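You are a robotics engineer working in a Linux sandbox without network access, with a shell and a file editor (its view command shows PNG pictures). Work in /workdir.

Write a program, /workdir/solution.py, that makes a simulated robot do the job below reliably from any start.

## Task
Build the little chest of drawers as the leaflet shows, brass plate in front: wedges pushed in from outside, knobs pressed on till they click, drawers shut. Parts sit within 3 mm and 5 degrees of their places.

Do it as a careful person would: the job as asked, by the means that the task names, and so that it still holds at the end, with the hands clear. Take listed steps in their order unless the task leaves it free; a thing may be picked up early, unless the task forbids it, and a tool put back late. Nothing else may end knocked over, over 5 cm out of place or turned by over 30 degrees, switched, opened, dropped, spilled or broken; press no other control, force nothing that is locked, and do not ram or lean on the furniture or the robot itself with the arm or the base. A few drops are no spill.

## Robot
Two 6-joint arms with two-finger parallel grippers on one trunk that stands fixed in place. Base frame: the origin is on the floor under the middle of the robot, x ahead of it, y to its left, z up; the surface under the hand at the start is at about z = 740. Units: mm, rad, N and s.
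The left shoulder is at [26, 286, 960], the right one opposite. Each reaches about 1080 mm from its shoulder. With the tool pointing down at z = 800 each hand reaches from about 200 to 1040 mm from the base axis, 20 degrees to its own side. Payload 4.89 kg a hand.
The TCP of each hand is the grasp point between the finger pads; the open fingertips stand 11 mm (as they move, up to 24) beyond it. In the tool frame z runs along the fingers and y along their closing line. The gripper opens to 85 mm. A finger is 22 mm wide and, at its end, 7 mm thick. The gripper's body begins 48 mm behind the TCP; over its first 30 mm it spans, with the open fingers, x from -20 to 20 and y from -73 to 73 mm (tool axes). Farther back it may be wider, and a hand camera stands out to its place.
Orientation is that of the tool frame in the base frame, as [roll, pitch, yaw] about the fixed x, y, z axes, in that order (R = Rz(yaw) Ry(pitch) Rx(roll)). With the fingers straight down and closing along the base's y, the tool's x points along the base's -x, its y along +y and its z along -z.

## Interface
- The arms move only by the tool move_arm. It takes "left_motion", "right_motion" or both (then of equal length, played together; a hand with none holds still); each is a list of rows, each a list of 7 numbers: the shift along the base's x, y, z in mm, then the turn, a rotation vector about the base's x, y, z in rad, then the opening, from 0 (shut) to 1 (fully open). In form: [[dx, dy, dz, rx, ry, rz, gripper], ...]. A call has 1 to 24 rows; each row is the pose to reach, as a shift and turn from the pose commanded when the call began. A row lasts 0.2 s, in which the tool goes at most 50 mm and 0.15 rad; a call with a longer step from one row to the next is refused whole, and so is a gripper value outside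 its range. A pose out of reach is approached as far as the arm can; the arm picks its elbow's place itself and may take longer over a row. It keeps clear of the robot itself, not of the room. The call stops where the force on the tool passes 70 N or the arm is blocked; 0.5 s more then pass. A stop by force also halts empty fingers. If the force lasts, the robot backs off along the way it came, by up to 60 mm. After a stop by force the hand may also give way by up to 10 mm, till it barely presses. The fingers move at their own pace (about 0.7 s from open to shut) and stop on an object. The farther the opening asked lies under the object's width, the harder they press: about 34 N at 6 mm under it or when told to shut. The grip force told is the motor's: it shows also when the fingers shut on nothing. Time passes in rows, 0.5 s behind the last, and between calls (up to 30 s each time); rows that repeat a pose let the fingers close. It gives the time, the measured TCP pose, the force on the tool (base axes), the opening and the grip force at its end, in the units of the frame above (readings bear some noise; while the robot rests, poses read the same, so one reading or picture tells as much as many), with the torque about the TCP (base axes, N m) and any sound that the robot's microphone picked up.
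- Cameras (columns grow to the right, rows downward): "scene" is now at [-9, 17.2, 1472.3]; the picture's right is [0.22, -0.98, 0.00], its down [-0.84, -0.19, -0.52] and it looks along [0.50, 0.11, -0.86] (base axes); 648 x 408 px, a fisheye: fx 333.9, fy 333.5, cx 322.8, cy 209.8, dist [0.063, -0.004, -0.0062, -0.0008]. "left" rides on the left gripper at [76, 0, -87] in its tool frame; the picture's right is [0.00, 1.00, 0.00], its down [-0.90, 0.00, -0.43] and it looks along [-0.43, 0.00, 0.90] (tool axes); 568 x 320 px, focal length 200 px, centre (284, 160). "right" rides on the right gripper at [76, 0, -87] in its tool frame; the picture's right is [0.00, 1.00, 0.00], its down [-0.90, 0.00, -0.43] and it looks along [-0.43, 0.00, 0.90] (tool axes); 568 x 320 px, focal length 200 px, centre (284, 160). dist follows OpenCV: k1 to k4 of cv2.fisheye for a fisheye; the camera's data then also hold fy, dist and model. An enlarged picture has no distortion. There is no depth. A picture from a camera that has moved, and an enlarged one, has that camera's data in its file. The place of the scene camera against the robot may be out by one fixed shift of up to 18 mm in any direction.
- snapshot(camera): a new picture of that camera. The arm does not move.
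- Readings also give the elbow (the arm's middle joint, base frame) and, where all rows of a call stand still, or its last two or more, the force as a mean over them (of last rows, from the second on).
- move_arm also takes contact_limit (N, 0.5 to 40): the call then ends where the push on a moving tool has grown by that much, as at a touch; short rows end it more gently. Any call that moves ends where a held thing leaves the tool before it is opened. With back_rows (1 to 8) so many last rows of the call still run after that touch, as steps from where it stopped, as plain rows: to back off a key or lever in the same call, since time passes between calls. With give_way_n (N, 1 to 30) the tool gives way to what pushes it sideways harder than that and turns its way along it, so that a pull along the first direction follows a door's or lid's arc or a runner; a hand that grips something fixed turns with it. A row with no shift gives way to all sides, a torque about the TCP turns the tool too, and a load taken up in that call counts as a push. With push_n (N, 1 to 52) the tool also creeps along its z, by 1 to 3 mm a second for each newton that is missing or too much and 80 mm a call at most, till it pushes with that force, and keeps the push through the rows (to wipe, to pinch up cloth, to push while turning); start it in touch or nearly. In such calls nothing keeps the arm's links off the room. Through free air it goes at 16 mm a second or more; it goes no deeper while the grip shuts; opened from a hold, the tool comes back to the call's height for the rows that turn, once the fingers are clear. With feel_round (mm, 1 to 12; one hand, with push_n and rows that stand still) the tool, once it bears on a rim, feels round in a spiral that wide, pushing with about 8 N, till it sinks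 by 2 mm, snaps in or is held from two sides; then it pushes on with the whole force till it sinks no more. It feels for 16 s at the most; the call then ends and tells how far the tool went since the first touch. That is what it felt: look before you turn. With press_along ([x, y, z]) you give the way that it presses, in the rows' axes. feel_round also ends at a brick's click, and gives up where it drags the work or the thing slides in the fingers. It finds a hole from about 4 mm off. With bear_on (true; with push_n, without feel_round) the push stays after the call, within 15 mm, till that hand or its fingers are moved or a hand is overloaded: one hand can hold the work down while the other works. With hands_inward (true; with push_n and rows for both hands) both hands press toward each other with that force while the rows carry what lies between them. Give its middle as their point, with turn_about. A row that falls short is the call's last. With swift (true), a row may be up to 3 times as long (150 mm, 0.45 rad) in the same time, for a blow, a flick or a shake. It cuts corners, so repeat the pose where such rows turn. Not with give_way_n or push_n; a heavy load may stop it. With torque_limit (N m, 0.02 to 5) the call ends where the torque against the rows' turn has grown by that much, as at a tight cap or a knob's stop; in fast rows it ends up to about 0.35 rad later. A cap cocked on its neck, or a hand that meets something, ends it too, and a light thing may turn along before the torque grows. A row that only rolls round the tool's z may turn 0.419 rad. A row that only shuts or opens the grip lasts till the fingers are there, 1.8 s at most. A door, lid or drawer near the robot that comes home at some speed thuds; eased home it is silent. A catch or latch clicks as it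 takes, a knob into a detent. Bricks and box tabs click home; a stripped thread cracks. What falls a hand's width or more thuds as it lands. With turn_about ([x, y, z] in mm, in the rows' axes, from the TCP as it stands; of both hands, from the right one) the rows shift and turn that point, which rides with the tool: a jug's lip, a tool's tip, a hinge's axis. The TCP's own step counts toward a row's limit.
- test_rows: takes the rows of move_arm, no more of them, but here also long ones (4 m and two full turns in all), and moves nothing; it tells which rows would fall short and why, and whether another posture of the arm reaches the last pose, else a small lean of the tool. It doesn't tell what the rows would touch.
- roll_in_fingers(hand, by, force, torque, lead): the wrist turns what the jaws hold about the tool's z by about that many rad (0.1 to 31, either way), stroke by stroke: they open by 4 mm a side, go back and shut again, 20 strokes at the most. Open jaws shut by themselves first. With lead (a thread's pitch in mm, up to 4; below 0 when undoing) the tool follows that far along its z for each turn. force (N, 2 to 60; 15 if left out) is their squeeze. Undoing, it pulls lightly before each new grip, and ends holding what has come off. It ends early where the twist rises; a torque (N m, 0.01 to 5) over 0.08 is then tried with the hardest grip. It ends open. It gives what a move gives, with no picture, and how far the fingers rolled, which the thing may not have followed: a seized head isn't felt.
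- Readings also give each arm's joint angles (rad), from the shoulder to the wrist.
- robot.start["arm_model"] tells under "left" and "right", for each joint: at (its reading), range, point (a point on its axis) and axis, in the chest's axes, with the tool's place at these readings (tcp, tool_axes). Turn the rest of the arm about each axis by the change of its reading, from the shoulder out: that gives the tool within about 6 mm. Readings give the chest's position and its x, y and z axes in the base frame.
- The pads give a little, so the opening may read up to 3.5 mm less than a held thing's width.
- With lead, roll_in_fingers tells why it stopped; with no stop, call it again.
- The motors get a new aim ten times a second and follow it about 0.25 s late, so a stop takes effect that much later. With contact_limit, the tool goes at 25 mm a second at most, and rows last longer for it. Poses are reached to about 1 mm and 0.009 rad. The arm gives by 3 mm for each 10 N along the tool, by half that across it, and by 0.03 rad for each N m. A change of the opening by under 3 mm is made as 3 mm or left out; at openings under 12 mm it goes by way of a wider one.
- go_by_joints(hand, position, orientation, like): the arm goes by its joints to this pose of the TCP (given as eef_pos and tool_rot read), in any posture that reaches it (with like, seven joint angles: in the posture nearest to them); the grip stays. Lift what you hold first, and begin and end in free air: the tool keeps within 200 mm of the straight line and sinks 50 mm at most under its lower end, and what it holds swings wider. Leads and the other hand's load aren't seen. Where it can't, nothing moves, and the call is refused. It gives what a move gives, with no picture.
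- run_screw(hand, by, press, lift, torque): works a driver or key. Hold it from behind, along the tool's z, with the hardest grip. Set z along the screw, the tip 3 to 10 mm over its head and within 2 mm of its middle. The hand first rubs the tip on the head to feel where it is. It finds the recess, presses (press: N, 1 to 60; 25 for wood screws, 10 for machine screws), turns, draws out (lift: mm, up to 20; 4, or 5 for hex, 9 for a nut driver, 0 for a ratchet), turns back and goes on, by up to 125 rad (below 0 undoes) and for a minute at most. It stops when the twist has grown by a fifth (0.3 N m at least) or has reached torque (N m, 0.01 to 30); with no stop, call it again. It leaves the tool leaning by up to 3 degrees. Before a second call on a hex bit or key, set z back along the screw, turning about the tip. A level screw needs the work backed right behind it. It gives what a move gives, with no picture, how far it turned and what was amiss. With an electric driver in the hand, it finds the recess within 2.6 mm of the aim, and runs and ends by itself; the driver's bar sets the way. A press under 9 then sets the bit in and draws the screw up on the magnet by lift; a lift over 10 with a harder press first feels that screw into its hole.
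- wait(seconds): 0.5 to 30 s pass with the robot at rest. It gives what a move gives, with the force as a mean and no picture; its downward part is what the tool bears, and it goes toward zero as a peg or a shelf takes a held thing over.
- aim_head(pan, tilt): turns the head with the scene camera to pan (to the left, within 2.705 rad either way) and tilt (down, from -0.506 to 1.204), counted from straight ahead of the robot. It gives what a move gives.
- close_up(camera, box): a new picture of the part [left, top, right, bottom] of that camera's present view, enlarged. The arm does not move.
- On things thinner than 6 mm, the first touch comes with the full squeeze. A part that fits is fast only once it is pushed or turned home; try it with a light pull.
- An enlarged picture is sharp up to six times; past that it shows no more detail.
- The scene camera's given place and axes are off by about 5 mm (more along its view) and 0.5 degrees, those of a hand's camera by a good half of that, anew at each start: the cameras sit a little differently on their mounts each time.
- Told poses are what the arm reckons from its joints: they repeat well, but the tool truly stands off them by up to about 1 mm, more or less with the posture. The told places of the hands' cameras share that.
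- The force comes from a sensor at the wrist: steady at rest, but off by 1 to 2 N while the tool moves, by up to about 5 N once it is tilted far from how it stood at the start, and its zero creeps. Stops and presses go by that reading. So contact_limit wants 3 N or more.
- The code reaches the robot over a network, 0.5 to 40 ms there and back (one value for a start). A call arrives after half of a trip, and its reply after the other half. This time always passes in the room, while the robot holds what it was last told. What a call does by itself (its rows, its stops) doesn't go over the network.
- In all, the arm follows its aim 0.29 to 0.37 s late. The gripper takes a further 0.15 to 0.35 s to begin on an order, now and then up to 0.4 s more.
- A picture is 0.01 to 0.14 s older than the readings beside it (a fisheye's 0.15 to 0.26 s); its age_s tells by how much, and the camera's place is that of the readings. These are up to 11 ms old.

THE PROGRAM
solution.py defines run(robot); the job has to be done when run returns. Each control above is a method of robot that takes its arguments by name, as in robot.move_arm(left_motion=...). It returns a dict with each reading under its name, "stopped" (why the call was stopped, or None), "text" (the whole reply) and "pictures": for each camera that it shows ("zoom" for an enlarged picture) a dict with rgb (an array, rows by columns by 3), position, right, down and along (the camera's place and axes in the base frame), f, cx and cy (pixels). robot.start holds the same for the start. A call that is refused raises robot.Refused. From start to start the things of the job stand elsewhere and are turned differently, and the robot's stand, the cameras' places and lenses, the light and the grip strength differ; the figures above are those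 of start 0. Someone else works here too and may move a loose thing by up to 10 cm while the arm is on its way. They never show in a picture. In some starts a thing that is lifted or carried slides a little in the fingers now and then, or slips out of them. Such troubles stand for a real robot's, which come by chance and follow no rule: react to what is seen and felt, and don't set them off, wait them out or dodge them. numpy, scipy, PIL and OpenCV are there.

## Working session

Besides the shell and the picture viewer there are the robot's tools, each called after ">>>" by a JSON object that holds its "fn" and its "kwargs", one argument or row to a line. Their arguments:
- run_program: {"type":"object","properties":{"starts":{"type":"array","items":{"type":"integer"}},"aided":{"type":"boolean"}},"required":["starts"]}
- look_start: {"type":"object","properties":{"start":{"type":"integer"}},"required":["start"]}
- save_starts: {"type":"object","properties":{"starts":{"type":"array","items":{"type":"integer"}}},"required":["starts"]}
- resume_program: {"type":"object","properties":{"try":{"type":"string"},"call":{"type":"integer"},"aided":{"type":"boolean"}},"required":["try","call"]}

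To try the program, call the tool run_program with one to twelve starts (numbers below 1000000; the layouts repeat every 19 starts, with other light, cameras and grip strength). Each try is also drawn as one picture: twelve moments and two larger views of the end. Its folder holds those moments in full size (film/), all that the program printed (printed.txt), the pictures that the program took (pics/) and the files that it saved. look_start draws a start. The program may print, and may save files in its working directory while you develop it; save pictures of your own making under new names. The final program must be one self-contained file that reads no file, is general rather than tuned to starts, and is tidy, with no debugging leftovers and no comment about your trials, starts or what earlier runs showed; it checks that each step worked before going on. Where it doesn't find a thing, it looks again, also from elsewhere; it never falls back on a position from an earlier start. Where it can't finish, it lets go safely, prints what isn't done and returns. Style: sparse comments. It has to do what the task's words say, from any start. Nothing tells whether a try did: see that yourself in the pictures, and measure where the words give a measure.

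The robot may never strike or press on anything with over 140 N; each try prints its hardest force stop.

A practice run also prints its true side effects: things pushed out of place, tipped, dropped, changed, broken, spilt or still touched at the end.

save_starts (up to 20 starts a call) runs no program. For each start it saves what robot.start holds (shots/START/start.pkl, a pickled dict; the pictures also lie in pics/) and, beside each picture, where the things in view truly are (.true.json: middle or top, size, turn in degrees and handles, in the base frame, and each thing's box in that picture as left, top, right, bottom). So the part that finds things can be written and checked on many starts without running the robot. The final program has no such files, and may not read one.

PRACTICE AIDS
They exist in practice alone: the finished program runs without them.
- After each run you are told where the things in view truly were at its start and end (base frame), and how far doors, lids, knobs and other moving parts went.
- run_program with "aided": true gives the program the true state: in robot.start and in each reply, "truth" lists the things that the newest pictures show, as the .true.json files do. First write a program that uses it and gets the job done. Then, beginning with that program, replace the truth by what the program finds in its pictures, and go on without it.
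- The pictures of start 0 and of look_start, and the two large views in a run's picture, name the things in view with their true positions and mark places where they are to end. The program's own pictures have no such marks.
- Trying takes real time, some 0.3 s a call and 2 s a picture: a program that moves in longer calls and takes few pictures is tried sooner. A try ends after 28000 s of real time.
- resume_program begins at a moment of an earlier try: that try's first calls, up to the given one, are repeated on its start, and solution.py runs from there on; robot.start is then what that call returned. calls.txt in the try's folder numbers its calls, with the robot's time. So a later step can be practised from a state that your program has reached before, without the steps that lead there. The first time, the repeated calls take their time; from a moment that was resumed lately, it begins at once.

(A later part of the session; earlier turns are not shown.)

```bash
cd /workdir && cat src/d_vision.py src/e_find.py
```

```text
# ---------------------------------------------------------------- seeing

class View:
    """An undistorted picture and the pose of its camera (x right, y down, z along)."""

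    def __init__(self, picture, correction=np.eye(4)):
        self.rgb = np.asarray(picture['rgb'])
        self.f, self.centre = picture['f'], np.array([picture['cx'], picture['cy']])
        self.size = np.array(self.rgb.shape[1::-1])
        self.told = camera_pose(picture)
        self.pose = self.told @ correction
        self.tone = cv2.GaussianBlur(np.log(self.rgb.astype(np.float32) + 25), (0, 0), 0.7)
        self.blockers = []

    @property
    def eye(self):
        return self.pose[:3, 3]

    def project(self, points):
        local = (points - self.eye) @ self.pose[:3, :3]
        return self.centre + self.f * local[..., :2] / np.maximum(local[..., 2:], 1.0)

    def rays(self, pixels):
        flat = (np.asarray(pixels, float) - self.centre) / self.f
        return np.concatenate([flat, np.ones_like(flat[..., :1])], -1) @ self.pose[:3, :3].T

    def on_plane(self, pixels, height):
        rays = self.rays(pixels)
        return self.eye + rays * (height - self.eye[2]) / np.minimum(rays[..., 2:], -1e-3)

    def pixel_size(self, point):
        return max((point - self.eye) @ self.pose[:3, 2], 30.0) / self.f

    def shows(self, points, others=(), border=3):
        pixels = self.project(points)
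        seen = ((pixels > border) & (pixels < self.size - border)).all(1)
        for shape, pose, margin in [(*other, -0.005) for other in others] + self.blockers:
            if seen.any():
                back = inv(pose)
                seen[seen] = ~shape.hides(place(back, points[seen]), place(back, self.eye), margin)
        return seen

    def sample(self, image, pixels):
        where = (pixels - 0.5).astype(np.float32)
        return cv2.remap(image, where[..., 0], where[..., 1], cv2.INTER_LINEAR, borderMode=cv2.BORDER_REPLICATE)


def camera_pose(picture):
    pose = shift(*picture['position'])
    pose[:3, :3] = Rotation.from_matrix(np.array([picture[k] for k in ('right', 'down', 'along')]).T).as_matrix()
    return pose


def visible_edges(view, shape, pose, others=()):
    """Edge points in sight: in space, in the picture, and their normals in the picture."""
    eye = place(inv(pose), view.eye)
    sight = unit(eye - shape.points)
    outline = (sight * shape.n1).sum(1) * (sight * shape.n2).sum(1) < 0
    keep = np.flatnonzero((outline | ~shape.soft) & (np.abs((sight * shape.along).sum(1)) < 0.97))
    keep = keep[view.shows(place(pose, shape.points[keep]), [(shape, pose), *others])]
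    points = place(pose, shape.points[keep])
    pixels = view.project(points)
    along = unit(view.project(points + 0.1 * shape.along[keep] @ pose[:3, :3].T) - pixels)
    return points, pixels, along[:, ::-1] * [1, -1]


class EdgeScan:
    """Contrast across a shape's edges in one view, and how a change of its pose shifts them."""
    STEP = 0.5

    def __init__(self, view, shape, pose, others, spread):
        points, pixels, normals = visible_edges(view, shape, pose, others)
        local = (points - view.eye) @ view.pose[:3, :3]
        slope = np.c_[normals, -(normals * local[:, :2]).sum(1) / local[:, 2]] * view.f / local[:, 2:]
        slope = slope @ view.pose[:3, :3].T
        self.jacobian = np.c_[slope, np.cross(points - pose[:3, 3], slope)]
        self.count = len(points)
        if not self.count:
            return
        self.reach = int(np.clip(np.linalg.norm(self.jacobian @ spread, axis=1).max() + 4, 5, 70) / self.STEP)
        self.offsets = np.arange(-self.reach, self.reach + 1) * self.STEP
        lines = pixels[:, None] + normals[:, None] * (np.arange(-self.reach - 2, self.reach + 3) * self.STEP)[:, None]
        aside = normals[:, None, ::-1] * [1, -1]
        tones = np.mean([view.sample(view.tone, lines + k * aside) for k in (-2, -1, 0, 1, 2)], axis=0)
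        self.contrast = np.linalg.norm(tones[:, 4:] - tones[:, :-4], axis=2)
        self.strength = self.contrast ** 2 / (self.contrast ** 2 + 0.12 ** 2)

    def score(self, steps, blur):
        """Summed edge strength after each of the steps."""
        stride = 1 + self.count // 200
        merit = cv2.GaussianBlur(self.strength[::stride], (0, 1), max(blur / self.STEP, 0.5))
        columns = (steps @ self.jacobian[::stride].T / self.STEP + self.reach).astype(np.float32)
        rows = np.broadcast_to(np.arange(len(merit), dtype=np.float32), columns.shape)
        return stride * cv2.remap(merit, columns, rows, cv2.INTER_NEAREST, borderMode=cv2.BORDER_REPLICATE).sum(1)

    def nearest(self, step, width):
        """For each point the offset and weight of the edge that best explains it after the step."""
        left, mid, right = self.contrast[:, :-2], self.contrast[:, 1:-1], self.contrast[:, 2:]
        peak = (mid > left) & (mid >= right)
        offsets = self.offsets[1:-1] + self.STEP * 0.5 * (right - left) / np.maximum(2 * mid - left - right, 1e-6) * peak
        miss = offsets - (self.jacobian @ step)[:, None]
        weight = peak * self.strength[:, 1:-1] * np.exp(-0.5 * (miss / width) ** 2)
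        best = np.arange(self.count), weight.argmax(1)
        return offsets[best], weight[best]


def leeway(shifts, turns, frame=np.eye(4)):
    """Columns: how far a pose may be off along (mm) and about (degrees) the frame's axes."""
    axes = frame[:3, :3]
    return np.block([[axes * shifts, np.zeros((3, 3))], [np.zeros((3, 3)), axes * rad(turns)]])


class Fit:
    """The pose, near a guess, at which a shape's edges lie on those in the views."""

    def __init__(self, views, shape, guess, spread, others=(), search=True):
        self.pose, self.match, self.count, self.information = guess, 0.0, 0, np.zeros((6, 6))
        used = np.zeros(6)
        for stage in range(0 if search else 1, 3):
            scans = [EdgeScan(view, shape, self.pose, others, spread * (stage == 0)) for view in views]
            scans = [scan for scan in scans if scan.count]
            self.count = sum(scan.count for scan in scans)
            if self.count < 8:
                self.match = 0.0
                return
            change = self._search(scans, spread) if stage == 0 else np.zeros(6)
            change = self._settle(scans, spread, used, change, (1.5, 1.0, 0.7)[stage])
            used += change
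            self.pose = moved(self.pose, spread @ change)
        self.match = np.concatenate([scan.nearest(spread @ change, 1.0)[1] for scan in scans]).mean()

    @staticmethod
    def _search(scans, spread):
        random = np.random.default_rng(0)
        swing = np.median(np.concatenate([np.linalg.norm(scan.jacobian @ spread, axis=1) for scan in scans]))
        best = np.zeros((1, 6))
        for scale, count in ((1.0, 4000), (0.3, 2000), (0.12, 1000), (0.05, 600)):
            tries = best[random.integers(len(best), size=count)] + scale * random.uniform(-1, 1, (count, 6))
            tries = np.vstack([best, np.clip(tries, -1.1, 1.1)])
            scores = sum(scan.score(tries @ spread.T, max(0.12 * scale * swing, 0.5)) for scan in scans)
            best = tries[np.argsort(-scores * (1 - 0.01 * (tries ** 2).sum(1)))[:12]]
        return best[0]

    def _settle(self, scans, spread, used, change, width):
        jacobian = np.vstack([scan.jacobian for scan in scans])
        slopes = jacobian @ spread
        for _ in range(4):
            offsets, weights = map(np.concatenate, zip(*(scan.nearest(spread @ change, width) for scan in scans)))
            weights = weights * 0.5
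            change = np.linalg.solve(slopes.T @ (slopes * weights[:, None]) + 4 * np.eye(6),
                                     slopes.T @ (weights * offsets) - 4 * used)
        self.information = jacobian.T @ (jacobian * weights[:, None])
        return change


def calibrated(sightings, doubt):
    """The camera's offset from its told pose that makes several fits of one resting part agree.

    Returns that offset and the part's pose. Sightings are (view, fit) pairs."""
    start = flattened(sightings[0][1].pose)
    start[2, 3] = sightings[0][1].pose[2, 3]

    def misses(change):
        offset, pose = moved(np.eye(4), change[:6]), moved(start, np.r_[change[6:9], 0, 0, change[9]])
        rows = [change[:6] / doubt]
        for view, fit in sightings:
            expected = view.pose @ inv(view.told @ offset) @ pose
            noise = np.linalg.inv(fit.information + 1e-3 * np.eye(6)) + np.diag([0.2] * 3 + [0.001] * 3) ** 2
            rows.append(np.linalg.solve(np.linalg.cholesky(noise), step_between(fit.pose, expected)))
        return np.concatenate(rows)

    change = least_squares(misses, np.zeros(10), x_scale=[1, 1, 1, 0.003, 0.003, 0.003, 1, 1, 1, 0.01]).x
    return moved(np.eye(4), change[:6]), moved(start, np.r_[change[6:9], 0, 0, change[9]])


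def flattened(pose):
    return shift(*pose[:3, 3]) @ turn(Z, heading_of(pose[:3, 0]))


def stitched(pictures, f=900.0):
    """One picture from several enlargements of the same camera's view."""
    spans = [(np.array([(0, 0), p['rgb'].shape[1::-1]]) - (p['cx'], p['cy'])) * f / p['f'] for p in pictures]
    low, high = np.min(spans, axis=(0, 1)), np.max(spans, axis=(0, 1))
    width, height = (high - low).astype(int)
    total, weight = np.zeros((height, width, 3), np.float32), np.full((height, width, 1), 1e-6, np.float32)
    for picture, span in zip(pictures, spans):
        scale = f / picture['f']
        warp = np.c_[np.eye(2) * scale, span[0] - low + (scale - 1) / 2]
        rows, columns = (np.minimum(np.arange(n), np.arange(n)[::-1]) for n in picture['rgb'].shape[:2])
        fade = cv2.warpAffine(np.minimum.outer(rows, columns).astype(np.float32), warp, (width, height))[..., None]
        total += fade * cv2.warpAffine(picture['rgb'], warp, (width, height), borderMode=cv2.BORDER_REPLICATE)
        weight += fade
    return {**pictures[0], 'rgb': (total / weight).astype(np.uint8), 'f': f, 'cx': -low[0], 'cy': -low[1]}


# ---------------------------------------------------------------- finding

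# Per colour: middle and spread of log(red/green), log(blue/green) against the table's, and the range of brightness.
TINTS = {'green': ((0.0, 0.0), (0.08, 0.12), (-1.2, 0.6)), 'dark': ((0.49, -0.08), (0.1, 0.12), (-1.5, -0.05)),
         'red': ((0.7, -0.26), (0.1, 0.14), (-1.4, 0.5)), 'pale': ((0.28, -0.05), (0.09, 0.12), (-0.6, 1.2)),
         'blond': ((0.35, -0.16), (0.08, 0.1), (-0.7, 0.8)), 'white': ((0.24, 0.06), (0.12, 0.14), (-0.3, 1.5))}
WOOD = ('dark', 'red', 'pale', 'blond')


def tint_of(rgb):
    red, green, blue = np.log(cv2.GaussianBlur(rgb.astype(np.float32), (0, 0), 1.0) + 6).transpose(2, 0, 1)
    return np.dstack([red - green, blue - green, green])


def table_tint(rgb):
    tints = tint_of(rgb)[::3, ::3].reshape(-1, 3)
    tints = tints[(tints[:, 1] < 0.1) & (tints[:, 2] > 3)]
    return np.median(tints[tints[:, 0] < np.percentile(tints[:, 0], 3) + 0.08], axis=0)


class Colours(dict):
    """For each colour, how well each pixel of a view has it."""

    def __init__(self, view, reference):
        super().__init__()
        self.tints = tint_of(view.rgb) - reference.astype(np.float32)

    def __missing__(self, name):
        if isinstance(name, tuple):
            self[name] = np.max([self[one] for one in name], axis=0)
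        else:
            middle, spread, (least, most) = TINTS[name]
            off = (((self.tints[..., :2] - np.float32(middle)) / np.float32(spread)) ** 2).sum(2)
            self[name] = 1 / (1 + (off / 2.5) ** 2) * ((self.tints[..., 2] > least) & (self.tints[..., 2] < most))
        return self[name]


def outline(view, shape, pose, size, origin=(0, 0), scale=1.0):
    mask = np.zeros(size, np.uint8)
    for solid in shape.solids:
        corners = ((view.project(place(pose, solid)) - origin) * scale - 0.5).clip(-5000, 5000)
        cv2.fillConvexPoly(mask, cv2.convexHull(np.rint(corners * 16).astype(np.int32)), 1, shift=4)
    return mask


def patches(view, mask, shape, rests, period):
    """Poses at which the shape's outline fits a patch of the mask, with their scores, best first."""
    rows, columns = np.nonzero(mask[::3, ::3] > 0.5)
    found = []
    for rest in rests:
        height = place(rest, shape.middle)[2]
        spots = view.on_plane(np.c_[columns, rows] * 3.0, height)
        cells, counts = np.unique(np.round(spots[:, :2] / (1.2 * shape.radius)), axis=0, return_counts=True)
        for cell, count in sorted(zip(cells, counts), key=lambda pair: -pair[1])[:40]:
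            spot = np.r_[cell * 1.2 * shape.radius, height]
            scale = min(20 * view.pixel_size(spot) / shape.radius, 1.5)
            if count * (3 * scale) ** 2 < 25 or np.hypot(*spot[:2]) > 1300:
                continue
            centre = view.project(spot)
            warp = np.c_[np.eye(2) * 2 * scale, 96 - (centre - 0.5) * 2 * scale - 0.5]
            patch = cv2.resize(cv2.warpAffine(mask, warp, (192, 192)), (96, 96), interpolation=cv2.INTER_AREA)
            spectrum, best = fft.rfft2(patch), []
            for heading in range(0, period, 12):
                pose = shift(*spot[:2]) @ turn(Z, heading) @ rest
                inside = outline(view, shape, pose, (60, 60), centre - 30 / scale, scale).astype(np.float32)
                around = cv2.dilate(inside, np.ones((5, 5))) - inside
                stencil = inside / max(inside.sum(), 1) - 0.7 * around / max(around.sum(), 1)
                _, score, _, at = cv2.minMaxLoc(fft.irfft2(spectrum * fft.rfft2(stencil, (96, 96)).conj())[:37, :37])
                best.append((score, shift(*(view.on_plane(centre + (np.array(at) - 18) / scale, height) - spot)) @ pose))
            found += [one for i, one in enumerate(best) if best[i - 1][0] <= one[0] > best[(i + 1) % len(best)][0]]
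    distinct = []
    for score, pose in sorted(found, key=lambda one: -one[0])[:80]:
        gaps = (gap_between(pose, other) for _, other in distinct)
        if score > 0.3 and not any(distance < 0.3 * shape.radius and angle < 20 for distance, angle in gaps):
            distinct.append((score, pose))
    return distinct


class Table:
    """The table top as a rectangle; its frame has x along the front edge and y away from the robot."""

    def __init__(self, view):
        mask = cv2.morphologyEx((view.colours['green'] > 0.5).astype(np.uint8), cv2.MORPH_OPEN, np.ones((7, 7)))
        edges = cv2.findContours(mask, cv2.RETR_EXTERNAL, cv2.CHAIN_APPROX_SIMPLE)[0]
        edge = np.vstack([one for one in edges if cv2.contourArea(one) > 0.03 * mask.sum()])
        corners = view.on_plane(cv2.approxPolyDP(cv2.convexHull(edge), 4, True)[:, 0], TABLE)
        sides = (np.roll(corners, 1, axis=0) - corners) @ [1, 1j, 0]
        heading = np.degrees(np.angle((sides ** 4 / np.abs(sides) ** 2).sum())) / 4
        self.pose = shift(z=TABLE) @ turn(Z, wrapped(heading + 112, 90) - 112)
        local = place(inv(self.pose), corners)[:, :2]
        self.low, self.high = local.min(0), local.max(0)

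    def margin(self, points):
        """How far inside the table's edges the points lie."""
        local = place(inv(self.pose), points)[..., :2]
        return np.minimum(local - self.low, self.high - local).min(-1)

    def in_view(self, view):
        corners = place(self.pose, box(*np.c_[self.low, self.high], (0,)))
        steps = np.linspace(0, 1, 60)[:, None, None, None]
        points = (corners * steps + corners[:, None] * (1 - steps)).reshape(-1, 3)
        points = points[(points - view.eye) @ view.pose[:3, 2] > 30]
        mask = np.zeros(view.size[::-1], np.uint8)
        if len(points):
            cv2.fillConvexPoly(mask, cv2.convexHull(view.project(points).astype(np.int32)), 1)
        return mask


class Thing:
    def __init__(self, kind, pose, shape=None):
        self.kind, self.pose, self.shape = kind, pose, shape or SHAPES[kind]

    @property
    def middle(self):
        return place(self.pose, self.shape.middle)


class Scene:
    """What is known of the table and the things on it."""

    def __init__(self, table=None):
        self.table, self.things = table, []
        self.wanted = collections.Counter(['leaflet', 'plinth', 'rack', 'knob block'] + [kind for kind, _, _ in PLACES])
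        self.built = [(SHAPES['plinth'], LEVEL)]
        self.chest_shape = SHAPES['plinth']

    def all(self, kind):
        return [thing for thing in self.things if thing.kind == kind]

    def missing(self, kind):
        return self.wanted[kind] - len(self.all(kind))

    def besides(self, *things):
        return [(thing.shape, thing.pose) for thing in self.things if thing not in things]

    def add(self, thing):
        self.things.append(thing)
        self.wanted[thing.kind] += 1

    def remove(self, thing):
        self.things.remove(thing)
        self.wanted[thing.kind] -= 1

    def build_in(self, thing, slot):
        self.remove(thing)
        self.built.append((thing.shape, slot))
        self.chest_shape = self.all('plinth')[0].shape = Group(self.built)

    def in_sight(self, view, thing):
        points = place(thing.pose, thing.shape.skin[::1 + len(thing.shape.skin) // 100])
        return view.shows(points, self.besides(thing)).mean()

    def sureness(self, view, thing, fit, others=None):
        """Edge match times the share of the thing's face that has its colour."""
        kind, shape = thing.kind, thing.shape
        points = place(fit.pose, shape.skin[::1 + len(shape.skin) // 300])
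        points = points[view.shows(points, self.besides(thing) if others is None else others)]
        if len(points) < 5:
            return 0.0
        own, green = (view.sample(view.colours[colour], view.project(points)[None]).mean()
                      for colour in (COLOUR[kind] if shape is SHAPES[kind] else WOOD, 'green'))
        return fit.match * min(1.0, own / 0.5) * min(1.0, 1.1 - green) ** 3

    def search(self, view, kind, shape=None, count=1, rests=None, rise=2.0):
        """Up to so many poses of the kind in the parts of the view that no known thing explains."""
        shape = shape or (self.chest_shape if kind == 'plinth' else SHAPES[kind])
        mask = view.colours[COLOUR[kind] if shape is SHAPES[kind] else WOOD].copy()
        mask[self.table.in_view(view) == 0] = 0.3
        for other, pose in self.besides():
            mask[cv2.dilate(outline(view, other, pose, mask.shape), np.ones((3, 3))) > 0] = 0.3
        rests = [resting(shape, rest) for rest in rests or RESTS.get(kind, [LEVEL])]
        spots = patches(view, mask, shape, rests, PERIOD.get(kind, 360))
        spots = [one for one in spots if self.table.margin(place(one[1], shape.middle)) > 0]
        slack, fits = 3 + 0.08 * shape.radius, []
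        for score, pose in spots[:4 + 3 * count]:
            if score > 0.7 * spots[min(2 * count, len(spots)) - 1][0]:
                fit = Fit([view], shape, pose, leeway((slack, slack, rise), (0, 0, 10)), self.besides())
                fits.append((self.sureness(view, Thing(kind, pose, shape), fit), score, fit.pose))
        found = []
        for sureness, score, pose in sorted(fits, key=lambda one: -one[0] * one[1] ** 0.5):
            if sureness > 0.45 and all(np.linalg.norm(place(pose, shape.middle) - place(other, shape.middle))
                                       > 0.8 * shape.radius for other in found):
                found.append(pose)
        return found[:count]

    def find_leaflet(self, view):
        """Its foot is a straight white edge along the table, with green in front and at both ends."""
        xs, ys = (np.arange(low, high, 5.0) for low, high in zip(self.table.low, self.table.high))
        ground = place(self.table.pose, np.stack(np.broadcast_arrays(xs, ys[:, None], 0), -1))
        lead = view.sample(view.colours['white'] - view.colours['green'], view.project(ground))
        across, deep = np.meshgrid(*[np.arange(-50, 51) * 5.0] * 2)
        best = -np.inf, None
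        for angle in range(-30, 31, 2):
            x, y = place(turn(Z, -angle), np.stack([across, deep, 0 * deep], -1)).transpose(2, 0, 1)[:2]
            inside = (np.abs(x) < 210) & (y > 0) & (y < 25)
            around = (np.abs(x) < 240) & (np.abs(y) < 25) & ~inside
            scores = cv2.filter2D(lead, -1, inside / inside.sum() - around / around.sum(), borderType=cv2.BORDER_CONSTANT)
            _, score, _, (column, row) = cv2.minMaxLoc(scores)
            best = max(best, (score, self.table.pose @ shift(xs[column], ys[row]) @ turn(Z, angle)), key=lambda one: one[0])
        if best[0] > 0.9:
            self.things.append(Thing('leaflet', Fit([view], SHAPES['leaflet'], best[1], leeway((25, 8, 2), (0, 0, 2))).pose))

    def refit(self, view, thing, slack):
        """The thing's pose in the view, if it is within the slack of where it was."""
        spin = 0 if thing.kind == 'knob' and thing.pose[2, 2] > 0.9 else slack
        fit = Fit([view], thing.shape, thing.pose, leeway((slack, slack, 1), (0, 0, spin)), self.besides(thing))
        return fit.pose if self.sureness(view, thing, fit) > 0.45 else None

    def touch_up(self, view, centre):
        """Takes the poses of a thing's neighbours from a close view."""
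        for thing in self.things:
            if thing is not centre and thing.kind != 'leaflet' and self.in_sight(view, thing) > 0.4:
                pose = self.refit(view, thing, 5)
                thing.pose = thing.pose if pose is None else pose

    def review(self, view):
        """Forgets the things that the view should show and does not."""
        for thing in list(self.things):
            if thing.kind != 'leaflet' and self.in_sight(view, thing) > 0.4:
                pose = self.refit(view, thing, 7)
                if pose is None:
                    self.things.remove(thing)
                elif gap_between(pose, thing.pose)[0] > 5 or gap_between(pose, thing.pose)[1] > 3:
                    thing.pose = pose

    def discover(self, view):
        """Looks for all that is missing."""
        if self.missing('leaflet'):
            self.find_leaflet(view)
        for kind in ('plinth', 'cover', 'rack', 'knob block', 'drawer', 'shelf', *IN_RACK, 'wedge', 'knob'):
            if kind == 'rack' and self.missing(kind):
                parts = [part for part in IN_RACK if self.missing(part)]
                group = Group([(SHAPES[kind], LEVEL)] + [(SHAPES[part], IN_RACK[part]) for part in parts])
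                for pose in self.search(view, kind, group):
                    self.things += [Thing(kind, pose)] + [Thing(part, pose @ IN_RACK[part]) for part in parts]
                continue
            if kind == 'knob':
                for block, seat in itertools.product(self.all('knob block'), IN_BLOCK):
                    knob = Thing(kind, block.pose @ seat)
                    vacant = all(gap_between(knob.pose, known.pose)[0] > 10 for known in self.all(kind))
                    if self.missing(kind) > 0 and vacant and self.refit(view, knob, 3) is not None:
                        self.things.append(knob)
            rests = RESTS.get(kind, [LEVEL])
            for some in (rests[:1], rests[1:]):
                if some and self.missing(kind) > 0:
                    self.things += [Thing(kind, pose) for pose in self.search(view, kind, None, self.missing(kind), some)]
        for chest in self.all('plinth'):
            chest.shape = self.chest_shape
```

```bash
cd /workdir && cat src/f_arm.py src/g_hand.py dev/build.py dev/lib.py dev/t11.py dev/truth.py; cat data/plans.txt | head -70
```

```text
# ---------------------------------------------------------------- the arms

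SPAN = 85.0
UPPER_ARM, FOREARM, WRIST_OFFSET, WRIST_LINK, TOOL_LENGTH = 425.0, 392.0, 134.0, 100.0, 242.0
TRUNK = Body([box((-300, 180), both(560), (0, 800)), box((-200, 70), both(120), (0, 1550))])
PALM = Body([box(both(20), both(40), (-140, -48))])


def fingertip(opening):
    """How far the fingertips stand beyond the tool point."""
    return np.interp(opening, (0, 13, 30, 51, 60, 73, 85), (24.1, 24.7, 23.7, 20.9, 19.0, 15.4, 11.2))


@functools.lru_cache(None)
def gripper(least, most):
    """The room that the gripper takes at all openings between the two."""
    tip, inner, outer = fingertip(least), least / 2, most / 2
    solids = [hull(box(both(20), both(outer + 22), (tip - 45,)), box(both(20), both(max(outer + 30, 48)), (tip - 62,)),
                   box(both(20), both(62 + outer / 4), (-78,))),
              hull(ring(40, -78, 8), ring(48, -95, 8), ring(48, -140, 8)),
              hull(box((35,), both(24), (-122, -98)), box((97,), both(24), (-77,)), box((108,), both(24), (-101, -122)))]
    for side in (1, -1):
        solids += [box(both(11), (side * inner, side * (outer + 7)), (tip - 8, tip)),
                   box(both(11), (side * inner, side * (outer + 13.5)), (tip - 36, tip - 7.5)),
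                   hull(box(both(11), (side * inner, side * (outer + 13.5)), (tip - 32,)),
                        box(both(15), (side * inner, side * (outer + 30)), (tip - 43, tip - 56)))]
    return Body(solids)


class Posture:
    """The elbow-up posture of an arm for one tool pose or an array of them."""

    def __init__(self, shoulder, tools):
        side, along = np.sign(shoulder[1]), tools[..., :3, 2]
        self.shoulder, self.tools = shoulder, tools
        self.wrist = tools[..., :3, 3] - TOOL_LENGTH * along
        x, y = np.moveaxis(self.wrist - shoulder, -1, 0)[:2]
        pan = np.arctan2(y, x) + side * np.arcsin(WRIST_OFFSET / np.maximum(np.hypot(x, y), WRIST_OFFSET))
        self.outward = side * np.stack([-np.sin(pan), np.cos(pan), 0 * pan], -1)
        self.link = side * unit(np.cross(along, self.outward))
        self.line = self.wrist - WRIST_LINK * self.link + WRIST_OFFSET * self.outward - shoulder
        self.spare = UPPER_ARM + FOREARM - np.linalg.norm(self.line, axis=-1)
        self.roll = np.degrees(np.arctan2((self.link * tools[..., :3, 1]).sum(-1), -(self.link * tools[..., :3, 0]).sum(-1)))
        self.tilt = np.degrees(np.arccos(np.clip(-along[..., 2], -1, 1)))
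        self.possible = (self.spare > 10) & (self.spare < 600) & (np.abs(self.roll) < 168) & (self.tilt < 66)

    def strain(self):
        cost = 3 * np.exp(-self.spare.clip(0) / 35) + 0.2 * (self.roll / 120) ** 2 + (self.roll / 165) ** 10
        return np.where(self.possible, cost, np.inf)

    def arm_balls(self):
        """Centres and radii of balls that cover the arm down to the gripper."""
        length = np.linalg.norm(self.line)
        ahead = (UPPER_ARM ** 2 - FOREARM ** 2 + length ** 2) / (2 * length)
        up = np.sign(self.shoulder[1]) * unit(np.cross(self.line, self.outward))
        elbow = self.shoulder + self.line * ahead / length + up * np.sqrt(max(UPPER_ARM ** 2 - ahead ** 2, 0))
        end, inward, along = self.shoulder + self.line, -WRIST_OFFSET * self.outward, self.tools[:3, 2]
        links = [(self.shoulder + inward, elbow + inward, 70, 8), (elbow + inward, elbow, 70, 3), (elbow, end, 52, 9),
                 (end - 0.1 * inward, end + inward, 50, 5), (end + inward - 20 * self.link, self.wrist, 50, 4),
                 (self.wrist - 20 * along, self.wrist + 100 * along, 48, 5)]
        return np.vstack([np.c_[np.linspace(a, b, count), np.full(count, radius)] for a, b, radius, count in links])

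    def balls(self, opening):
        hand = np.array([(0, 0, -105, 50), (0, 0, -62, 32), (80, 0, -99, 38), (48, 0, -110, 28)]
                        + [ball for y in (1, -1) for ball in ((0, y * 46, -62, 32), (0, y * (opening / 2 + 14), -25, 26),
                                                              (0, y * (opening / 2 + 5), 8, 20))], float)
        return np.vstack([self.arm_balls(), np.c_[place(self.tools, hand[:, :3]), hand[:, 3]]])


def ball_gap(some, others):
    return (cdist(some[:, :3], others[:, :3]) - some[:, 3:] - others[:, 3]).min()


def straight(a, b, length=45.0, angle=7.5):
    """Poses from a, left out, to b, in steps of at most that length and angle."""
    distance, degrees = gap_between(a, b)
    count, step = int(max(distance / length, degrees / angle)) + 1, step_between(a, b)
    return [moved(a, step * (i + 1) / count) for i in range(count)]


class Room:
    """The free room for one hand among the things, the table, the wall behind it and the other arm."""
    ENOUGH = 20.0

    def __init__(self, hand, table, things, other_arm=None):
        self.hand, self.table, self.other_arm = hand, table, other_arm
        self.clouds = [place(pose, shape.cloud).T.astype(np.float32) for shape, pose in things]
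        self.bounds = np.array([(*place(pose, shape.middle), shape.radius) for shape, pose in things]).reshape(-1, 4)

    def near(self, point, reach):
        close = np.linalg.norm(self.bounds[:, :3] - point, axis=1) < self.bounds[:, 3] + reach
        return np.hstack([self.clouds[i] for i in np.flatnonzero(close)] + [np.zeros((3, 0), np.float32)])

    def body_gap(self, body, pose, enough=ENOUGH):
        back = inv(pose).astype(np.float32)
        points = back[:3, :3] @ self.near(place(pose, body.middle), body.radius + enough) + back[:3, 3:]
        return body.gap_to(points, min(enough, place(pose, body.corners)[:, 2].min() - TABLE + 1.1))

    def arm_gap(self, tool):
        """The arm's least gap, less a margin for what the balls leave out."""
        posture = Posture(self.hand.shoulder, tool)
        if not posture.possible:
            return -np.inf
        balls = posture.balls(SPAN / 2)
        wrist = balls[17:-10]
        gaps = [(wrist[:, 2] - wrist[:, 3]).min() - TABLE - 15, -(TRUNK.depth(balls[17:, :3]) + balls[17:, 3]).max() - 10]
        if self.table is not None:
            gaps.append((self.table.high[1] - place(inv(self.table.pose), balls[:, :3])[:, 1] - balls[:, 3]).min())
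        if self.other_arm is not None:
            gaps.append(ball_gap(balls, self.other_arm) - 5)
        points = self.near(posture.wrist, 200).T[::6]
        if len(points):
            gaps.append((cdist(wrist[:, :3], points).min(1) - wrist[:, 3]).min() - 8)
        return min(gaps)

    def gap(self, tool, body, load=None):
        return min(self.body_gap(body, tool), self.arm_gap(tool), self.body_gap(load[0], tool @ load[1]) if load else np.inf)

    def clears(self, tool, body):
        return self.body_gap(body, tool, 1.6) > 1.5 and self.arm_gap(tool) > 1.5

    def swing(self, a, b):
        """Poses from a to b on a straight line, the tool turning as the wrist's joints do."""
        rolls = [Posture(self.hand.shoulder, pose).roll for pose in (a, b)]
        poses = [a]
        for share in np.linspace(0, 1, 2 + int(max(abs(rolls[1] - rolls[0]), gap_between(a, b)[1]) / 25))[1:]:
            pose = a + share * (b - a)
            along = unit(pose[:3, 2])
            across = unit(np.cross(along, X))
            pose[:3, :3] = np.c_[np.cross(across, along), across, along]
            poses.append(pose @ turn(Z, np.interp(share, (0, 1), rolls) - Posture(self.hand.shoulder, pose).roll))
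        path, last, travelled = [], a, 0.0
        fine = [pose for p, q in zip(poses, poses[1:]) for pose in straight(p, q, 10, 1.7)]
        for before, pose in zip([a] + fine, fine):
            if np.any(np.array(gap_between(last, pose)) > (48, 8.3)):
                path.append(before)
                last = before
        return path + [b]

    def path(self, a, b, body, load=None):
        """A free way from a to b that rises no higher than it must."""
        ends = min(self.gap(a, body, load), self.gap(b, body, load))
        for height, pull in itertools.product((0, 30, 60, 100, 150, 210, 280), (0, 90, 200)):
            level = max(a[2, 3], b[2, 3]) + height
            tops = [shift(*(pull * unit((self.hand.shoulder - pose[:3, 3]) * (1, 1, 0)))) @ raised(pose, level - pose[2, 3])
                    for pose in (a, b)]
            if not Posture(self.hand.shoulder, np.array(tops)).possible.all():
                continue
            middle = self.swing(*tops)
            if all(self.gap(pose, body, load) > min(14, max(ends, 8)) for pose in middle[:-1] + tops):
                legs = straight(a, tops[0], 24), straight(tops[1], b, 24)
                if all(self.gap(pose, body, load) > min(ends - 1, 6) for pose in legs[0] + legs[1]):
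                    return (straight(a, tops[0]) + middle + straight(tops[1], b))
        raise Failed(f'no free way for the {self.hand.name} hand')


class Link:
    """The robot and its latest readings."""

    def __init__(self, robot):
        self.robot, self.readings, self.text = robot, robot.start, ''

    def call(self, name, **arguments):
        count_call()
        try:
            reply = getattr(self.robot, name)(**arguments)
        except self.robot.Refused as refusal:
            raise Failed(f'the robot refused: {refusal}') from None
        if 'left_eef_pos' in reply:
            self.readings = {key: value for key, value in reply.items() if key not in ('pictures', 'truth')}
        return reply

    def close_up(self, camera, box):
        return self.call('close_up', camera=camera, box=[int(round(edge)) for edge in box])['pictures']['zoom']


class Hand:
    def __init__(self, link, name):
        start = link.robot.start
        self.link, self.name = link, name
        self.shoulder = np.add(start['chest position'], start['arm_model'][name]['point'][0])
        self.camera = View(start['pictures'][name])
        self.mount = inv(self.pose) @ self.camera.told
        self.lens, self.tint = None, None
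        self.aim, self.opening = self.pose, SPAN
        self.thing, self.grip, self.hold = None, None, None

    def reading(self, name):
        return np.array(self.link.readings[f'{self.name}_{name}'], float)

    @property
    def pose(self):
        pose = shift(*self.reading('eef_pos'))
        pose[:3, :3] = Rotation.from_euler('xyz', self.reading('tool_rot')).as_matrix()
        return pose

    @property
    def width(self):
        return float(self.reading('grip_width'))

    @property
    def body(self):
        width = round(self.width if self.thing else self.opening)
        return gripper(width, width)

    @property
    def load(self):
        return (self.thing.shape, self.grip) if self.thing else None

    def balls(self):
        return Posture(self.shoulder, self.pose).balls(self.width)

    def holds(self):
        return self.hold is not None and -4.5 < self.width - self.hold.width < 3.5

    def follow(self, poses, opening=None, **options):
        """Moves through the poses; tells whether a touch ended the move."""
        self.opening = self.opening if opening is None else opening
        for first in range(0, len(poses), 20):
            part = poses[first:first + 20]
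            rows = [[*map(float, step_between(self.aim, pose)), float(np.clip(self.opening / SPAN, 0, 1))] for pose in part]
            reply = self.link.call('move_arm', **{f'{self.name}_motion': rows}, **options)
            heard(reply)
            astray = gap_between(self.pose, part[-1])[0] > 6
            self.aim = self.pose if reply['stopped'] or astray or 'push_n' in options else part[-1]
            if self.thing and not self.holds():
                raise Failed(f'the {self.thing.kind} slipped out of the {self.name} hand')
            if options and (reply['stopped'] or astray):
                return True
            if reply['stopped'] or astray:
                raise Failed(f"the {self.name} hand was stopped: {reply['stopped'] or 'it fell short'}")
        return False

    def glide(self, pose, opening=None, pace=24.0, **options):
        return self.follow(straight(self.aim, pose, pace) + [pose], opening, **options)

    def corrected(self, pose):
        """The aim that takes out the arm's present lag on the way to the pose."""
        return moved(pose, step_between(self.pose, self.aim))

    def settle(self, pose, tolerance=0.3):
        self.glide(pose)
        for _ in range(3):
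            distance, angle = gap_between(self.pose, pose)
            if distance < tolerance and angle < 0.2:
                break
            self.follow([self.corrected(pose)] * 2)

    def set_fingers(self, opening):
        self.follow([self.aim], opening)

    def sees(self, tool, points):
        """The box of the camera's picture that the points fill at that tool pose, and whether they all fit in."""
        local = place(inv(tool @ self.mount), points)
        pixels = self.camera.centre + self.camera.f * local[:, :2] / np.maximum(local[:, 2:], 5)
        box = np.clip([pixels.min(0) - 3, pixels.max(0) + 3], 0, self.camera.size)
        return box, bool(((pixels > 0) & (pixels < self.camera.size)).all())

    def look(self, points=None):
        """A picture, enlarged to the points if there are any."""
        if points is None:
            picture = self.link.call('snapshot', camera=self.name)['pictures'][self.name]
        else:
            box = self.sees(self.pose, points)[0]
            half = np.maximum((box[1] - box[0]) / 2, self.camera.size / 10)
            middle = np.clip(box.mean(0), half, self.camera.size - half)
            picture = self.link.close_up(self.name, np.r_[middle - half, middle + half])
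        view = View(picture, LEVEL if self.lens is None else self.lens)
        view.tool = view.told @ inv(self.mount)
        view.blockers = [(Body(gripper(round(self.width), round(self.width)).solids[3:]), view.tool, 0.3), (PALM, view.tool, 0.0)]
        if self.tint is None:
            self.tint = table_tint(view.rgb)
        view.colours = Colours(view, self.tint)
        return view
import glob,sys,re
text=''.join(open(f).read() for f in sorted(glob.glob('/workdir/src/*.py')))
if len(sys.argv)>1:
    text=text.replace('RESUME = None',f"RESUME = '/workdir/runs/{sys.argv[1]}/state{sys.argv[2]}.pkl'")
open('/workdir/solution.py','w').write(text)
compile(text,'solution.py','exec')
import glob,os
_here=os.path.dirname(os.path.abspath(__file__))
for _f in sorted(glob.glob(_here+'/../src/*.py')): exec(compile(open(_f).read(),_f,'exec'))
import pickle,sys,time
from mont import mont
def overlay(view,items,scale=2,gamma=.75,others=()):
    im=cv2.resize((255*(view.rgb/255.)**gamma).astype(np.uint8),None,fx=scale,fy=scale,interpolation=cv2.INTER_CUBIC)
    for k,(shape,pose) in enumerate(items):
        _,px,_=visible_edges(view,shape,pose,[o for j,o in enumerate(items) if j!=k]+list(others))
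        col=[(0,255,255),(255,255,0),(255,0,255),(0,255,0),(60,60,255)][k%5]
        for u,v in px: cv2.circle(im,(int((u*scale-.5)*16),int((v*scale-.5)*16)),12,col,-1,cv2.LINE_AA,4)
    return im
np.set_printoptions(precision=2,suppress=True,linewidth=160)
from lib import *
import lib, types
lib.NOTES=False
class H: pass
hands=[]
for n,sd in (('left',1),('right',-1)):
    h=H(); h.name=n; h.shoulder=np.array([60,420*sd,960.]); hands.append(h)
ims=[]
for s in map(int,sys.argv[1:]):
    table,things,off=pickle.load(open(f'data/scene{s}.pkl','rb'))
    S=Scene(); S.table=table; S.things=[Thing(k,shift(*off)@p) for k,p in things]
    t=time.time(); site,clear=best_site(S,hands)
    print(s,'site',site[:2,3],heading_of(site[:3,0]).round(),round(time.time()-t,1),[c.kind for c in clear])
    chest=S.all('plinth')[0]
    im=np.zeros((450,600,3),np.uint8)
    def draw(shape,pose,col):
        for p in place(pose,shape.points): cv2.circle(im,(int(300-p[1]/2),int((1100-p[0])/2)),0,col,-1)
    for th in S.things: draw(th.shape,th.pose,(90,90,90) if th is chest else (255,255,255))
    draw(chest.shape,site,(0,255,0)); cv2.putText(im,str(s),(10,30),0,1,(255,255,0),2)
    c=place(table.pose,box(*np.c_[table.low,table.high],(0,)))[[0,1,3,2]]
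    cv2.polylines(im,[np.c_[300-c[:,1]/2,(1100-c[:,0])/2].astype(np.int32)],True,(0,120,0))
    ims.append(im)
    out=[]
    for c in clear: c.pose=shift(x=2000)@c.pose
    for kind,slot,way in [('plinth',LEVEL,-Z)]+PLACES:
        t=time.time(); f=FITTINGS.get(kind,Fitting(0,0,0,0,0)); w=site[:3,:3]@way
        goals=[shift(*-w*f.short)@site@slot@a for a in ALIKE[kind]]
        hs=[h for h in hands if kind!='wedge' or (h.name=='left')==(way[0]>0)]
        best=grasp_plan(S,hs,{th:-5*(kind=='knob' and th.pose[2,2]<.9) for th in S.all(kind)},goals,w,f.lean,f.run-f.short)
        if not best: out.append(f'{kind}:NONE'); continue
        pk=Posture(best.hand.shoulder,best.thing.pose@best.source@best.grip); pt=Posture(best.hand.shoulder,goals[best.goal]@best.grip)
        out.append(f"{kind[:5]}:{best.hand.name[0]} c{best.cost:.1f} t{pk.tilt:.0f}/{pt.tilt:.0f}"+(f' {time.time()-t:.0f}s' if time.time()-t>3 else ''))
        if kind=='plinth': chest.pose=site
        else:
            S.things.remove(best.thing); S.built.append((SHAPES[kind],slot)); chest.shape=Group(S.built)
    print('  ',' | '.join(out),flush=True)
mont(ims,4,'pics/sites.png',480)
from lib import *
NAMES={'chest plinth':('plinth',9),'left chest side':('left side',-50),'right chest side':('right side',-50),'chest partition':('partition',-33.5),'chest backboard':('back',-38.5),'chest shelf':('shelf',-4),'chest cover board':('cover',-17),'tusk wedge':('wedge',-7),'small drawer':('drawer',-18),'drawer knob':('knob',-5)}
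def truth_items(tr):
    out=[]
    for t in tr:
        if t['name'] in NAMES:
            k,dz=NAMES[t['name']]; T=shift(*t['centre'])@turn(Z,t['yaw'])
            if k=='knob' and t['tilt']>45: T=T@turn(X,90)
            out.append((k,T@shift(z=dz)))
    return out
0 site [512.  20.] -94.0 3.2 ['wedge']
   plint:l c0.0 t0/0 | left :l c0.0 t0/0 | right:l c0.0 t0/0 | parti:l c0.0 t0/0 | back:l c0.1 t0/0 | cover:r c0.1 t0/0 | wedge:l c1.4 t10/10 | wedge:NONE | shelf:r c0.5 t10/10 | shelf:l c0.5 t10/10 | drawe:l c0.2 t20/20 | drawe:l c0.3 t20/20 | drawe:l c0.3 t15/15 | drawe:r c2.6 t5/5 | knob:r c1.4 t50/40 | knob:r c1.4 t45/45 | knob:r c1.4 t45/45 | knob:r c1.4 t45/45
1 site [680. 200.] -70.0 5.6 []
   plint:l c0.4 t0/0 | left :l c0.7 t10/10 | right:l c0.2 t5/5 | parti:l c0.3 t5/5 | back:l c1.1 t5/5 | cover:l c0.2 t0/0 | wedge:l c0.8 t15/15 | wedge:r c2.2 t10/10 | shelf:l c0.5 t10/10 | shelf:r c0.5 t10/10 | drawe:l c0.2 t20/20 | drawe:l c0.2 t20/20 | drawe:l c0.2 t20/20 | drawe:l c0.2 t20/20 | knob:r c1.4 t50/40 | knob:r c1.4 t45/45 | knob:r c1.4 t45/45 | knob:r c1.4 t45/45
2 site [716. 248.] -78.0 5.2 []
   plint:l c1.2 t0/0 | left :l c1.3 t15/15 | right:l c0.2 t5/5 | parti:l c0.5 t5/5 | back:l c0.9 t5/5 | cover:l c0.1 t0/0 | wedge:l c2.0 t15/15 | wedge:NONE | shelf:l c0.5 t10/10 | shelf:l c0.5 t10/10 | drawe:l c0.2 t20/20 | drawe:l c0.2 t20/20 | drawe:l c0.2 t20/20 | drawe:l c0.2 t20/20 | knob:l c1.5 t50/40 | knob:r c1.4 t45/45 | knob:l c1.4 t45/45 | knob:r c1.4 t45/45
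3 site [668. 224.] -85.0 4.6 []
   plint:l c0.0 t0/0 | left :l c0.6 t10/10 | right:l c0.2 t5/5 | parti:l c0.3 t5/5 | back:l c3.0 t20/20 | cover:l c0.1 t0/0 | wedge:l c0.6 t15/15 | wedge:NONE | shelf:l c0.5 t10/10 | shelf:l c0.5 t10/10 | drawe:l c0.2 t20/20 | drawe:l c0.2 t20/20 | drawe:l c0.2 t20/20 | drawe:l c0.2 t20/20 | knob:r c1.4 t50/40 | knob:r c1.4 t45/45 | knob:r c1.4 t45/45 | knob:r c1.4 t45/45
4 site [680. -40.] -138.0 4.5 ['drawer']
   plint:r c0.3 t0/0 | left :l c0.3 t5/5 | right:l c0.1 t0/0 | parti:l c0.2 t0/0 | back:l c0.4 t5/5 | cover:l c0.1 t0/0 | wedge:l c7.2 t15/15 | wedge:NONE | shelf:l c0.5 t10/10 | shelf:r c0.6 t10/10 | drawe:l c0.2 t20/20 | drawe:l c0.2 t20/20 | drawe:l c0.2 t20/20 | drawer:NONE | knob:l c1.5 t50/40 | knob:r c1.3 t50/40 4s | knob:l c1.5 t45/45 | knob:NONE
5 site [692.  -4.] -131.0 4.2 []
   plint:l c0.1 t0/0 | left :l c0.4 t5/5 | right:l c0.2 t5/5 | parti:l c0.2 t5/5 | back:l c1.2 t5/5 | cover:l c0.1 t0/0 | wedge:l c1.2 t15/15 | wedge:r c1.3 t10/10 | shelf:l c0.5 t10/10 | shelf:l c0.5 t10/10 | drawe:l c0.2 t20/20 | drawe:l c0.2 t20/20 | drawe:l c0.2 t20/20 | drawe:l c2.2 t35/35 | knob:r c1.5 t50/40 | knob:r c1.5 t45/45 | knob:r c1.5 t45/45 | knob:r c1.5 t45/45
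6 site [692.  20.] -70.0 5.4 []
   plint:r c0.1 t0/0 | left :l c1.2 t15/15 | right:l c0.7 t10/10 | parti:l c0.8 t15/15 | back:r c6.3 t40/40 | cover:l c0.1 t0/0 | wedge:l c2.0 t5/5 | wedge:r c1.0 t15/15 | shelf:r c0.5 t10/10 | shelf:l c0.5 t10/10 | drawe:r c0.2 t20/20 | drawe:l c0.2 t20/20 | drawe:l c0.2 t20/20 | drawe:l c0.2 t20/20 | knob:r c1.3 t50/40 | knob:r c1.4 t45/45 | knob:r c1.4 t45/45 | knob:r c1.4 t45/45
7 site [644.  20.] -107.0 5.0 []
   plint:r c0.0 t0/0 | left :l c0.2 t5/5 | right:r c0.3 t5/5 | parti:l c0.2 t5/5 | back:r c1.6 t5/5 | cover:l c0.2 t0/0 | wedge:l c1.6 t15/15 | wedge:r c1.0 t5/5 | shelf:l c0.5 t10/10 | shelf:r c0.5 t10/10 | drawe:l c0.2 t20/20 | drawe:l c0.2 t20/20 | drawe:l c0.2 t20/20 | drawer:NONE | knob:r c1.4 t50/40 | knob:r c1.3 t50/40 | knob:r c1.4 t45/45 | knob:r c1.4 t45/45
8 site [656. 128.] -130.0 5.0 []
   plint:l c0.0 t0/0 | left :l c0.9 t15/15 | right:l c0.2 t5/5 | parti:l c0.4 t5/5 | back:l c2.8 t20/20 | cover:l c0.1 t0/0 | wedge:l c1.4 t10/10 | wedge:r c0.7 t15/15 | shelf:l c0.5 t10/10 | shelf:l c0.6 t10/10 | drawe:l c0.2 t20/20 | drawe:l c0.2 t20/20 | drawe:l c0.2 t20/20 | drawe:l c0.2 t20/20 | knob:l c1.5 t50/40 | knob:l c1.5 t45/45 | knob:l c1.5 t45/45 | knob:l c1.5 t45/45
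9 site [680. 212.] -70.0 5.1 []
   plint:l c0.7 t0/0 | left :l c1.6 t15/15 | right:l c0.2 t0/0 | parti:l c0.4 t5/5 | back:l c0.4 t5/5 | cover:l c0.1 t0/0 | wedge:l c0.7 t15/15 | wedge:r c1.0 t15/15 | shelf:l c0.5 t10/10 | shelf:r c0.5 t10/10 | drawe:l c0.2 t20/20 | drawe:l c0.2 t20/20 | drawe:l c0.2 t20/20 | drawe:l c0.2 t20/20 | knob:r c1.4 t50/40 | knob:r c1.4 t45/45 | knob:r c1.4 t45/45 | knob:r c1.4 t45/45
10 site [668. 104.] -77.0 4.7 []
   plint:l c0.4 t0/0 | left :l c0.4 t10/10 | right:l c0.3 t5/5 | parti:l c0.3 t5/5 | back:NONE | cover:l c0.1 t0/0 | wedge:l c0.8 t15/15 | wedge:r c0.6 t15/15 | shelf:l c0.5 t10/10 | shelf:r c0.5 t10/10 | drawe:l c0.2 t20/20 | drawe:l c0.2 t20/20 | drawe:l c0.2 t20/20 | drawe:l c0.2 t20/20 | knob:l c-3.0 t16/30 | knob:r c1.4 t45/45 | knob:r c1.4 t45/45 | knob:r c1.4 t45/45
11 site [728. 128.] -123.0 4.9 []
   plint:l c0.0 t0/0 | left :l c1.6 t15/15 | right:l c0.3 t5/5 | parti:l c0.6 t10/10 | back:l c1.8 t5/5 | cover:l c0.1 t0/0 | wedge:l c1.1 t5/5 | wedge:r c0.8 t15/15 | shelf:l c0.5 t10/10 | shelf:l c0.5 t10/10 | drawe:l c0.2 t20/20 | drawe:l c0.2 t20/20 | drawe:l c0.2 t20/20 | drawe:l c0.2 t20/20 | knob:l c2.0 t50/40 | knob:r c1.5 t45/45 | knob:l c1.5 t45/45 | knob:r c1.5 t45/45
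12 site [728. -40.] -137.0 4.5 []
   plint:r c0.1 t0/0 | left :l c2.0 t20/20 | right:l c0.7 t10/10 | parti:l c1.1 t15/15 | back:r c5.9 t40/40 | cover:r c0.2 t5/5 | wedge:l c3.5 t5/5 | wedge:r c3.3 t5/5 | shelf:l c0.6 t10/10 | shelf:r c0.7 t10/10 | drawe:l c0.2 t20/20 | drawe:l c0.2 t20/20 | drawe:l c0.2 t20/20 | drawe:l c0.2 t20/20 | knob:l c-3.5 t21/35 | knob:r c1.5 t45/45 | knob:r c1.5 t45/45 | knob:r c1.5 t45/45
13 site [644. 140.] -70.0 4.4 []
   plint:l c0.2 t0/0 | left :l c0.5 t5/5 | right:l c0.1 t0/0 | parti:l c0.2 t5/5 | back:l c0.7 t5/5 | cover:l c0.1 t0/0 | wedge:l c0.7 t15/15 | wedge:r c0.6 t15/15 | shelf:l c0.5 t10/10 | shelf:l c0.5 t10/10 | drawe:l c0.2 t20/20 | drawe:l c0.2 t20/20 | drawe:l c0.2 t20/20 | drawe:l c0.2 t20/20 | knob:r c1.3 t50/40 | knob:r c1.4 t45/45 | knob:r c1.4 t45/45 | knob:r c1.4 t45/45
14 site [500.  56.] -94.0 1.9 []
   plint:r c0.1 t0/0 | left :l c0.0 t0/0 | right:l c0.0 t0/0 | parti:l c0.0 t0/0 | back:l c0.2 t0/0 | cover:r c0.1 t0/0 | wedge:l c0.6 t15/15 | wedge:r c7.7 t15/15 | shelf:l c0.5 t10/10 | shelf:l c0.7 t10/10 | drawe:l c0.2 t20/20 | drawe:l c0.4 t15/15 | drawe:l c0.8 t10/10 | drawe:l c2.4 t10/10 | knob:r c1.4 t50/40 | knob:r c1.4 t45/45 | knob:NONE | knob:NONE
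15 site [680. 236.] -69.0 5.0 []
   plint:l c0.8 t0/0 | left :l c0.4 t5/5 | right:l c0.2 t5/5 | parti:l c0.2 t5/5 | back:l c1.1 t5/5 | cover:l c0.1 t0/0 | wedge:l c0.6 t15/15 | wedge:r c1.0 t15/15 | shelf:l c0.6 t10/10 | shelf:r c0.7 t10/10 | drawe:l c0.2 t20/20 | drawe:l c0.2 t20/20 | drawe:l c0.2 t20/20 | drawe:l c0.2 t20/20 | knob:r c1.4 t50/40 | knob:r c1.4 t45/45 | knob:r c1.5 t45/45 | knob:r c1.5 t45/45
16 site [704. 140.] -70.0 4.5 []
   plint:l c0.0 t0/0 | left :l c1.7 t20/20 | right:l c0.4 t5/5 | parti:l c0.8 t10/10 | back:l c3.1 t25/25 | cover:l c0.1 t0/0 | wedge:l c0.7 t10/10 | wedge:r c2.4 t5/5 | shelf:l c0.5 t10/10 | shelf:l c0.5 t10/10 | drawe:l c0.2 t20/20 | drawe:l c0.2 t20/20 | drawe:l c0.2 t20/20 | drawe:l c0.2 t20/20 | knob:r c1.4 t50/40 | knob:r c1.4 t45/45 | knob:r c1.4 t45/45 | knob:NONE
17 site [752.  44.] -123.0 4.2 []
   plint:l c0.2 t0/0 | left :l c0.8 t10/10 | right:l c0.4 t10/10 | parti:l c0.5 t10/10 | back:NONE | cover:l c0.2 t0/0 | wedge:l c1.0 t15/15 | wedge:r c1.2 t15/15 | shelf:l c0.6 t10/10 | shelf:r c0.5 t10/10 | drawe:l c0.2 t20/20 | drawe:l c0.2 t20/20 | drawe:l c0.2 t20/20 | drawe:l c1.1 t30/30 | knob:l c1.5 t50/40 | knob:r c1.5 t45/45 | knob:l c1.5 t45/45 | knob:r c1.5 t45/45
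18 site [584.   8.] -100.0 2.2 []
   plint:r c0.4 t0/0 | left :l c0.0 t0/0 | right:l c0.0 t0/0 | parti:l c0.0 t0/0 | back:l c0.1 t0/0 | cover:l c0.2 t0/0 | wedge:l c1.6 t15/15 | wedge:r c1.7 t0/0 | shelf:r c0.5 t10/10 | shelf:l c0.6 t10/10 | drawe:l c0.2 t20/20 | drawe:l c0.2 t20/20 | drawe:l c0.3 t20/20 | drawe:r c1.8 t10/10 | knob:r c-3.7 t26/40 | knob:r c1.4 t45/45 | knob:r c1.5 t45/45 | knob:r c1.5 t45/45
```

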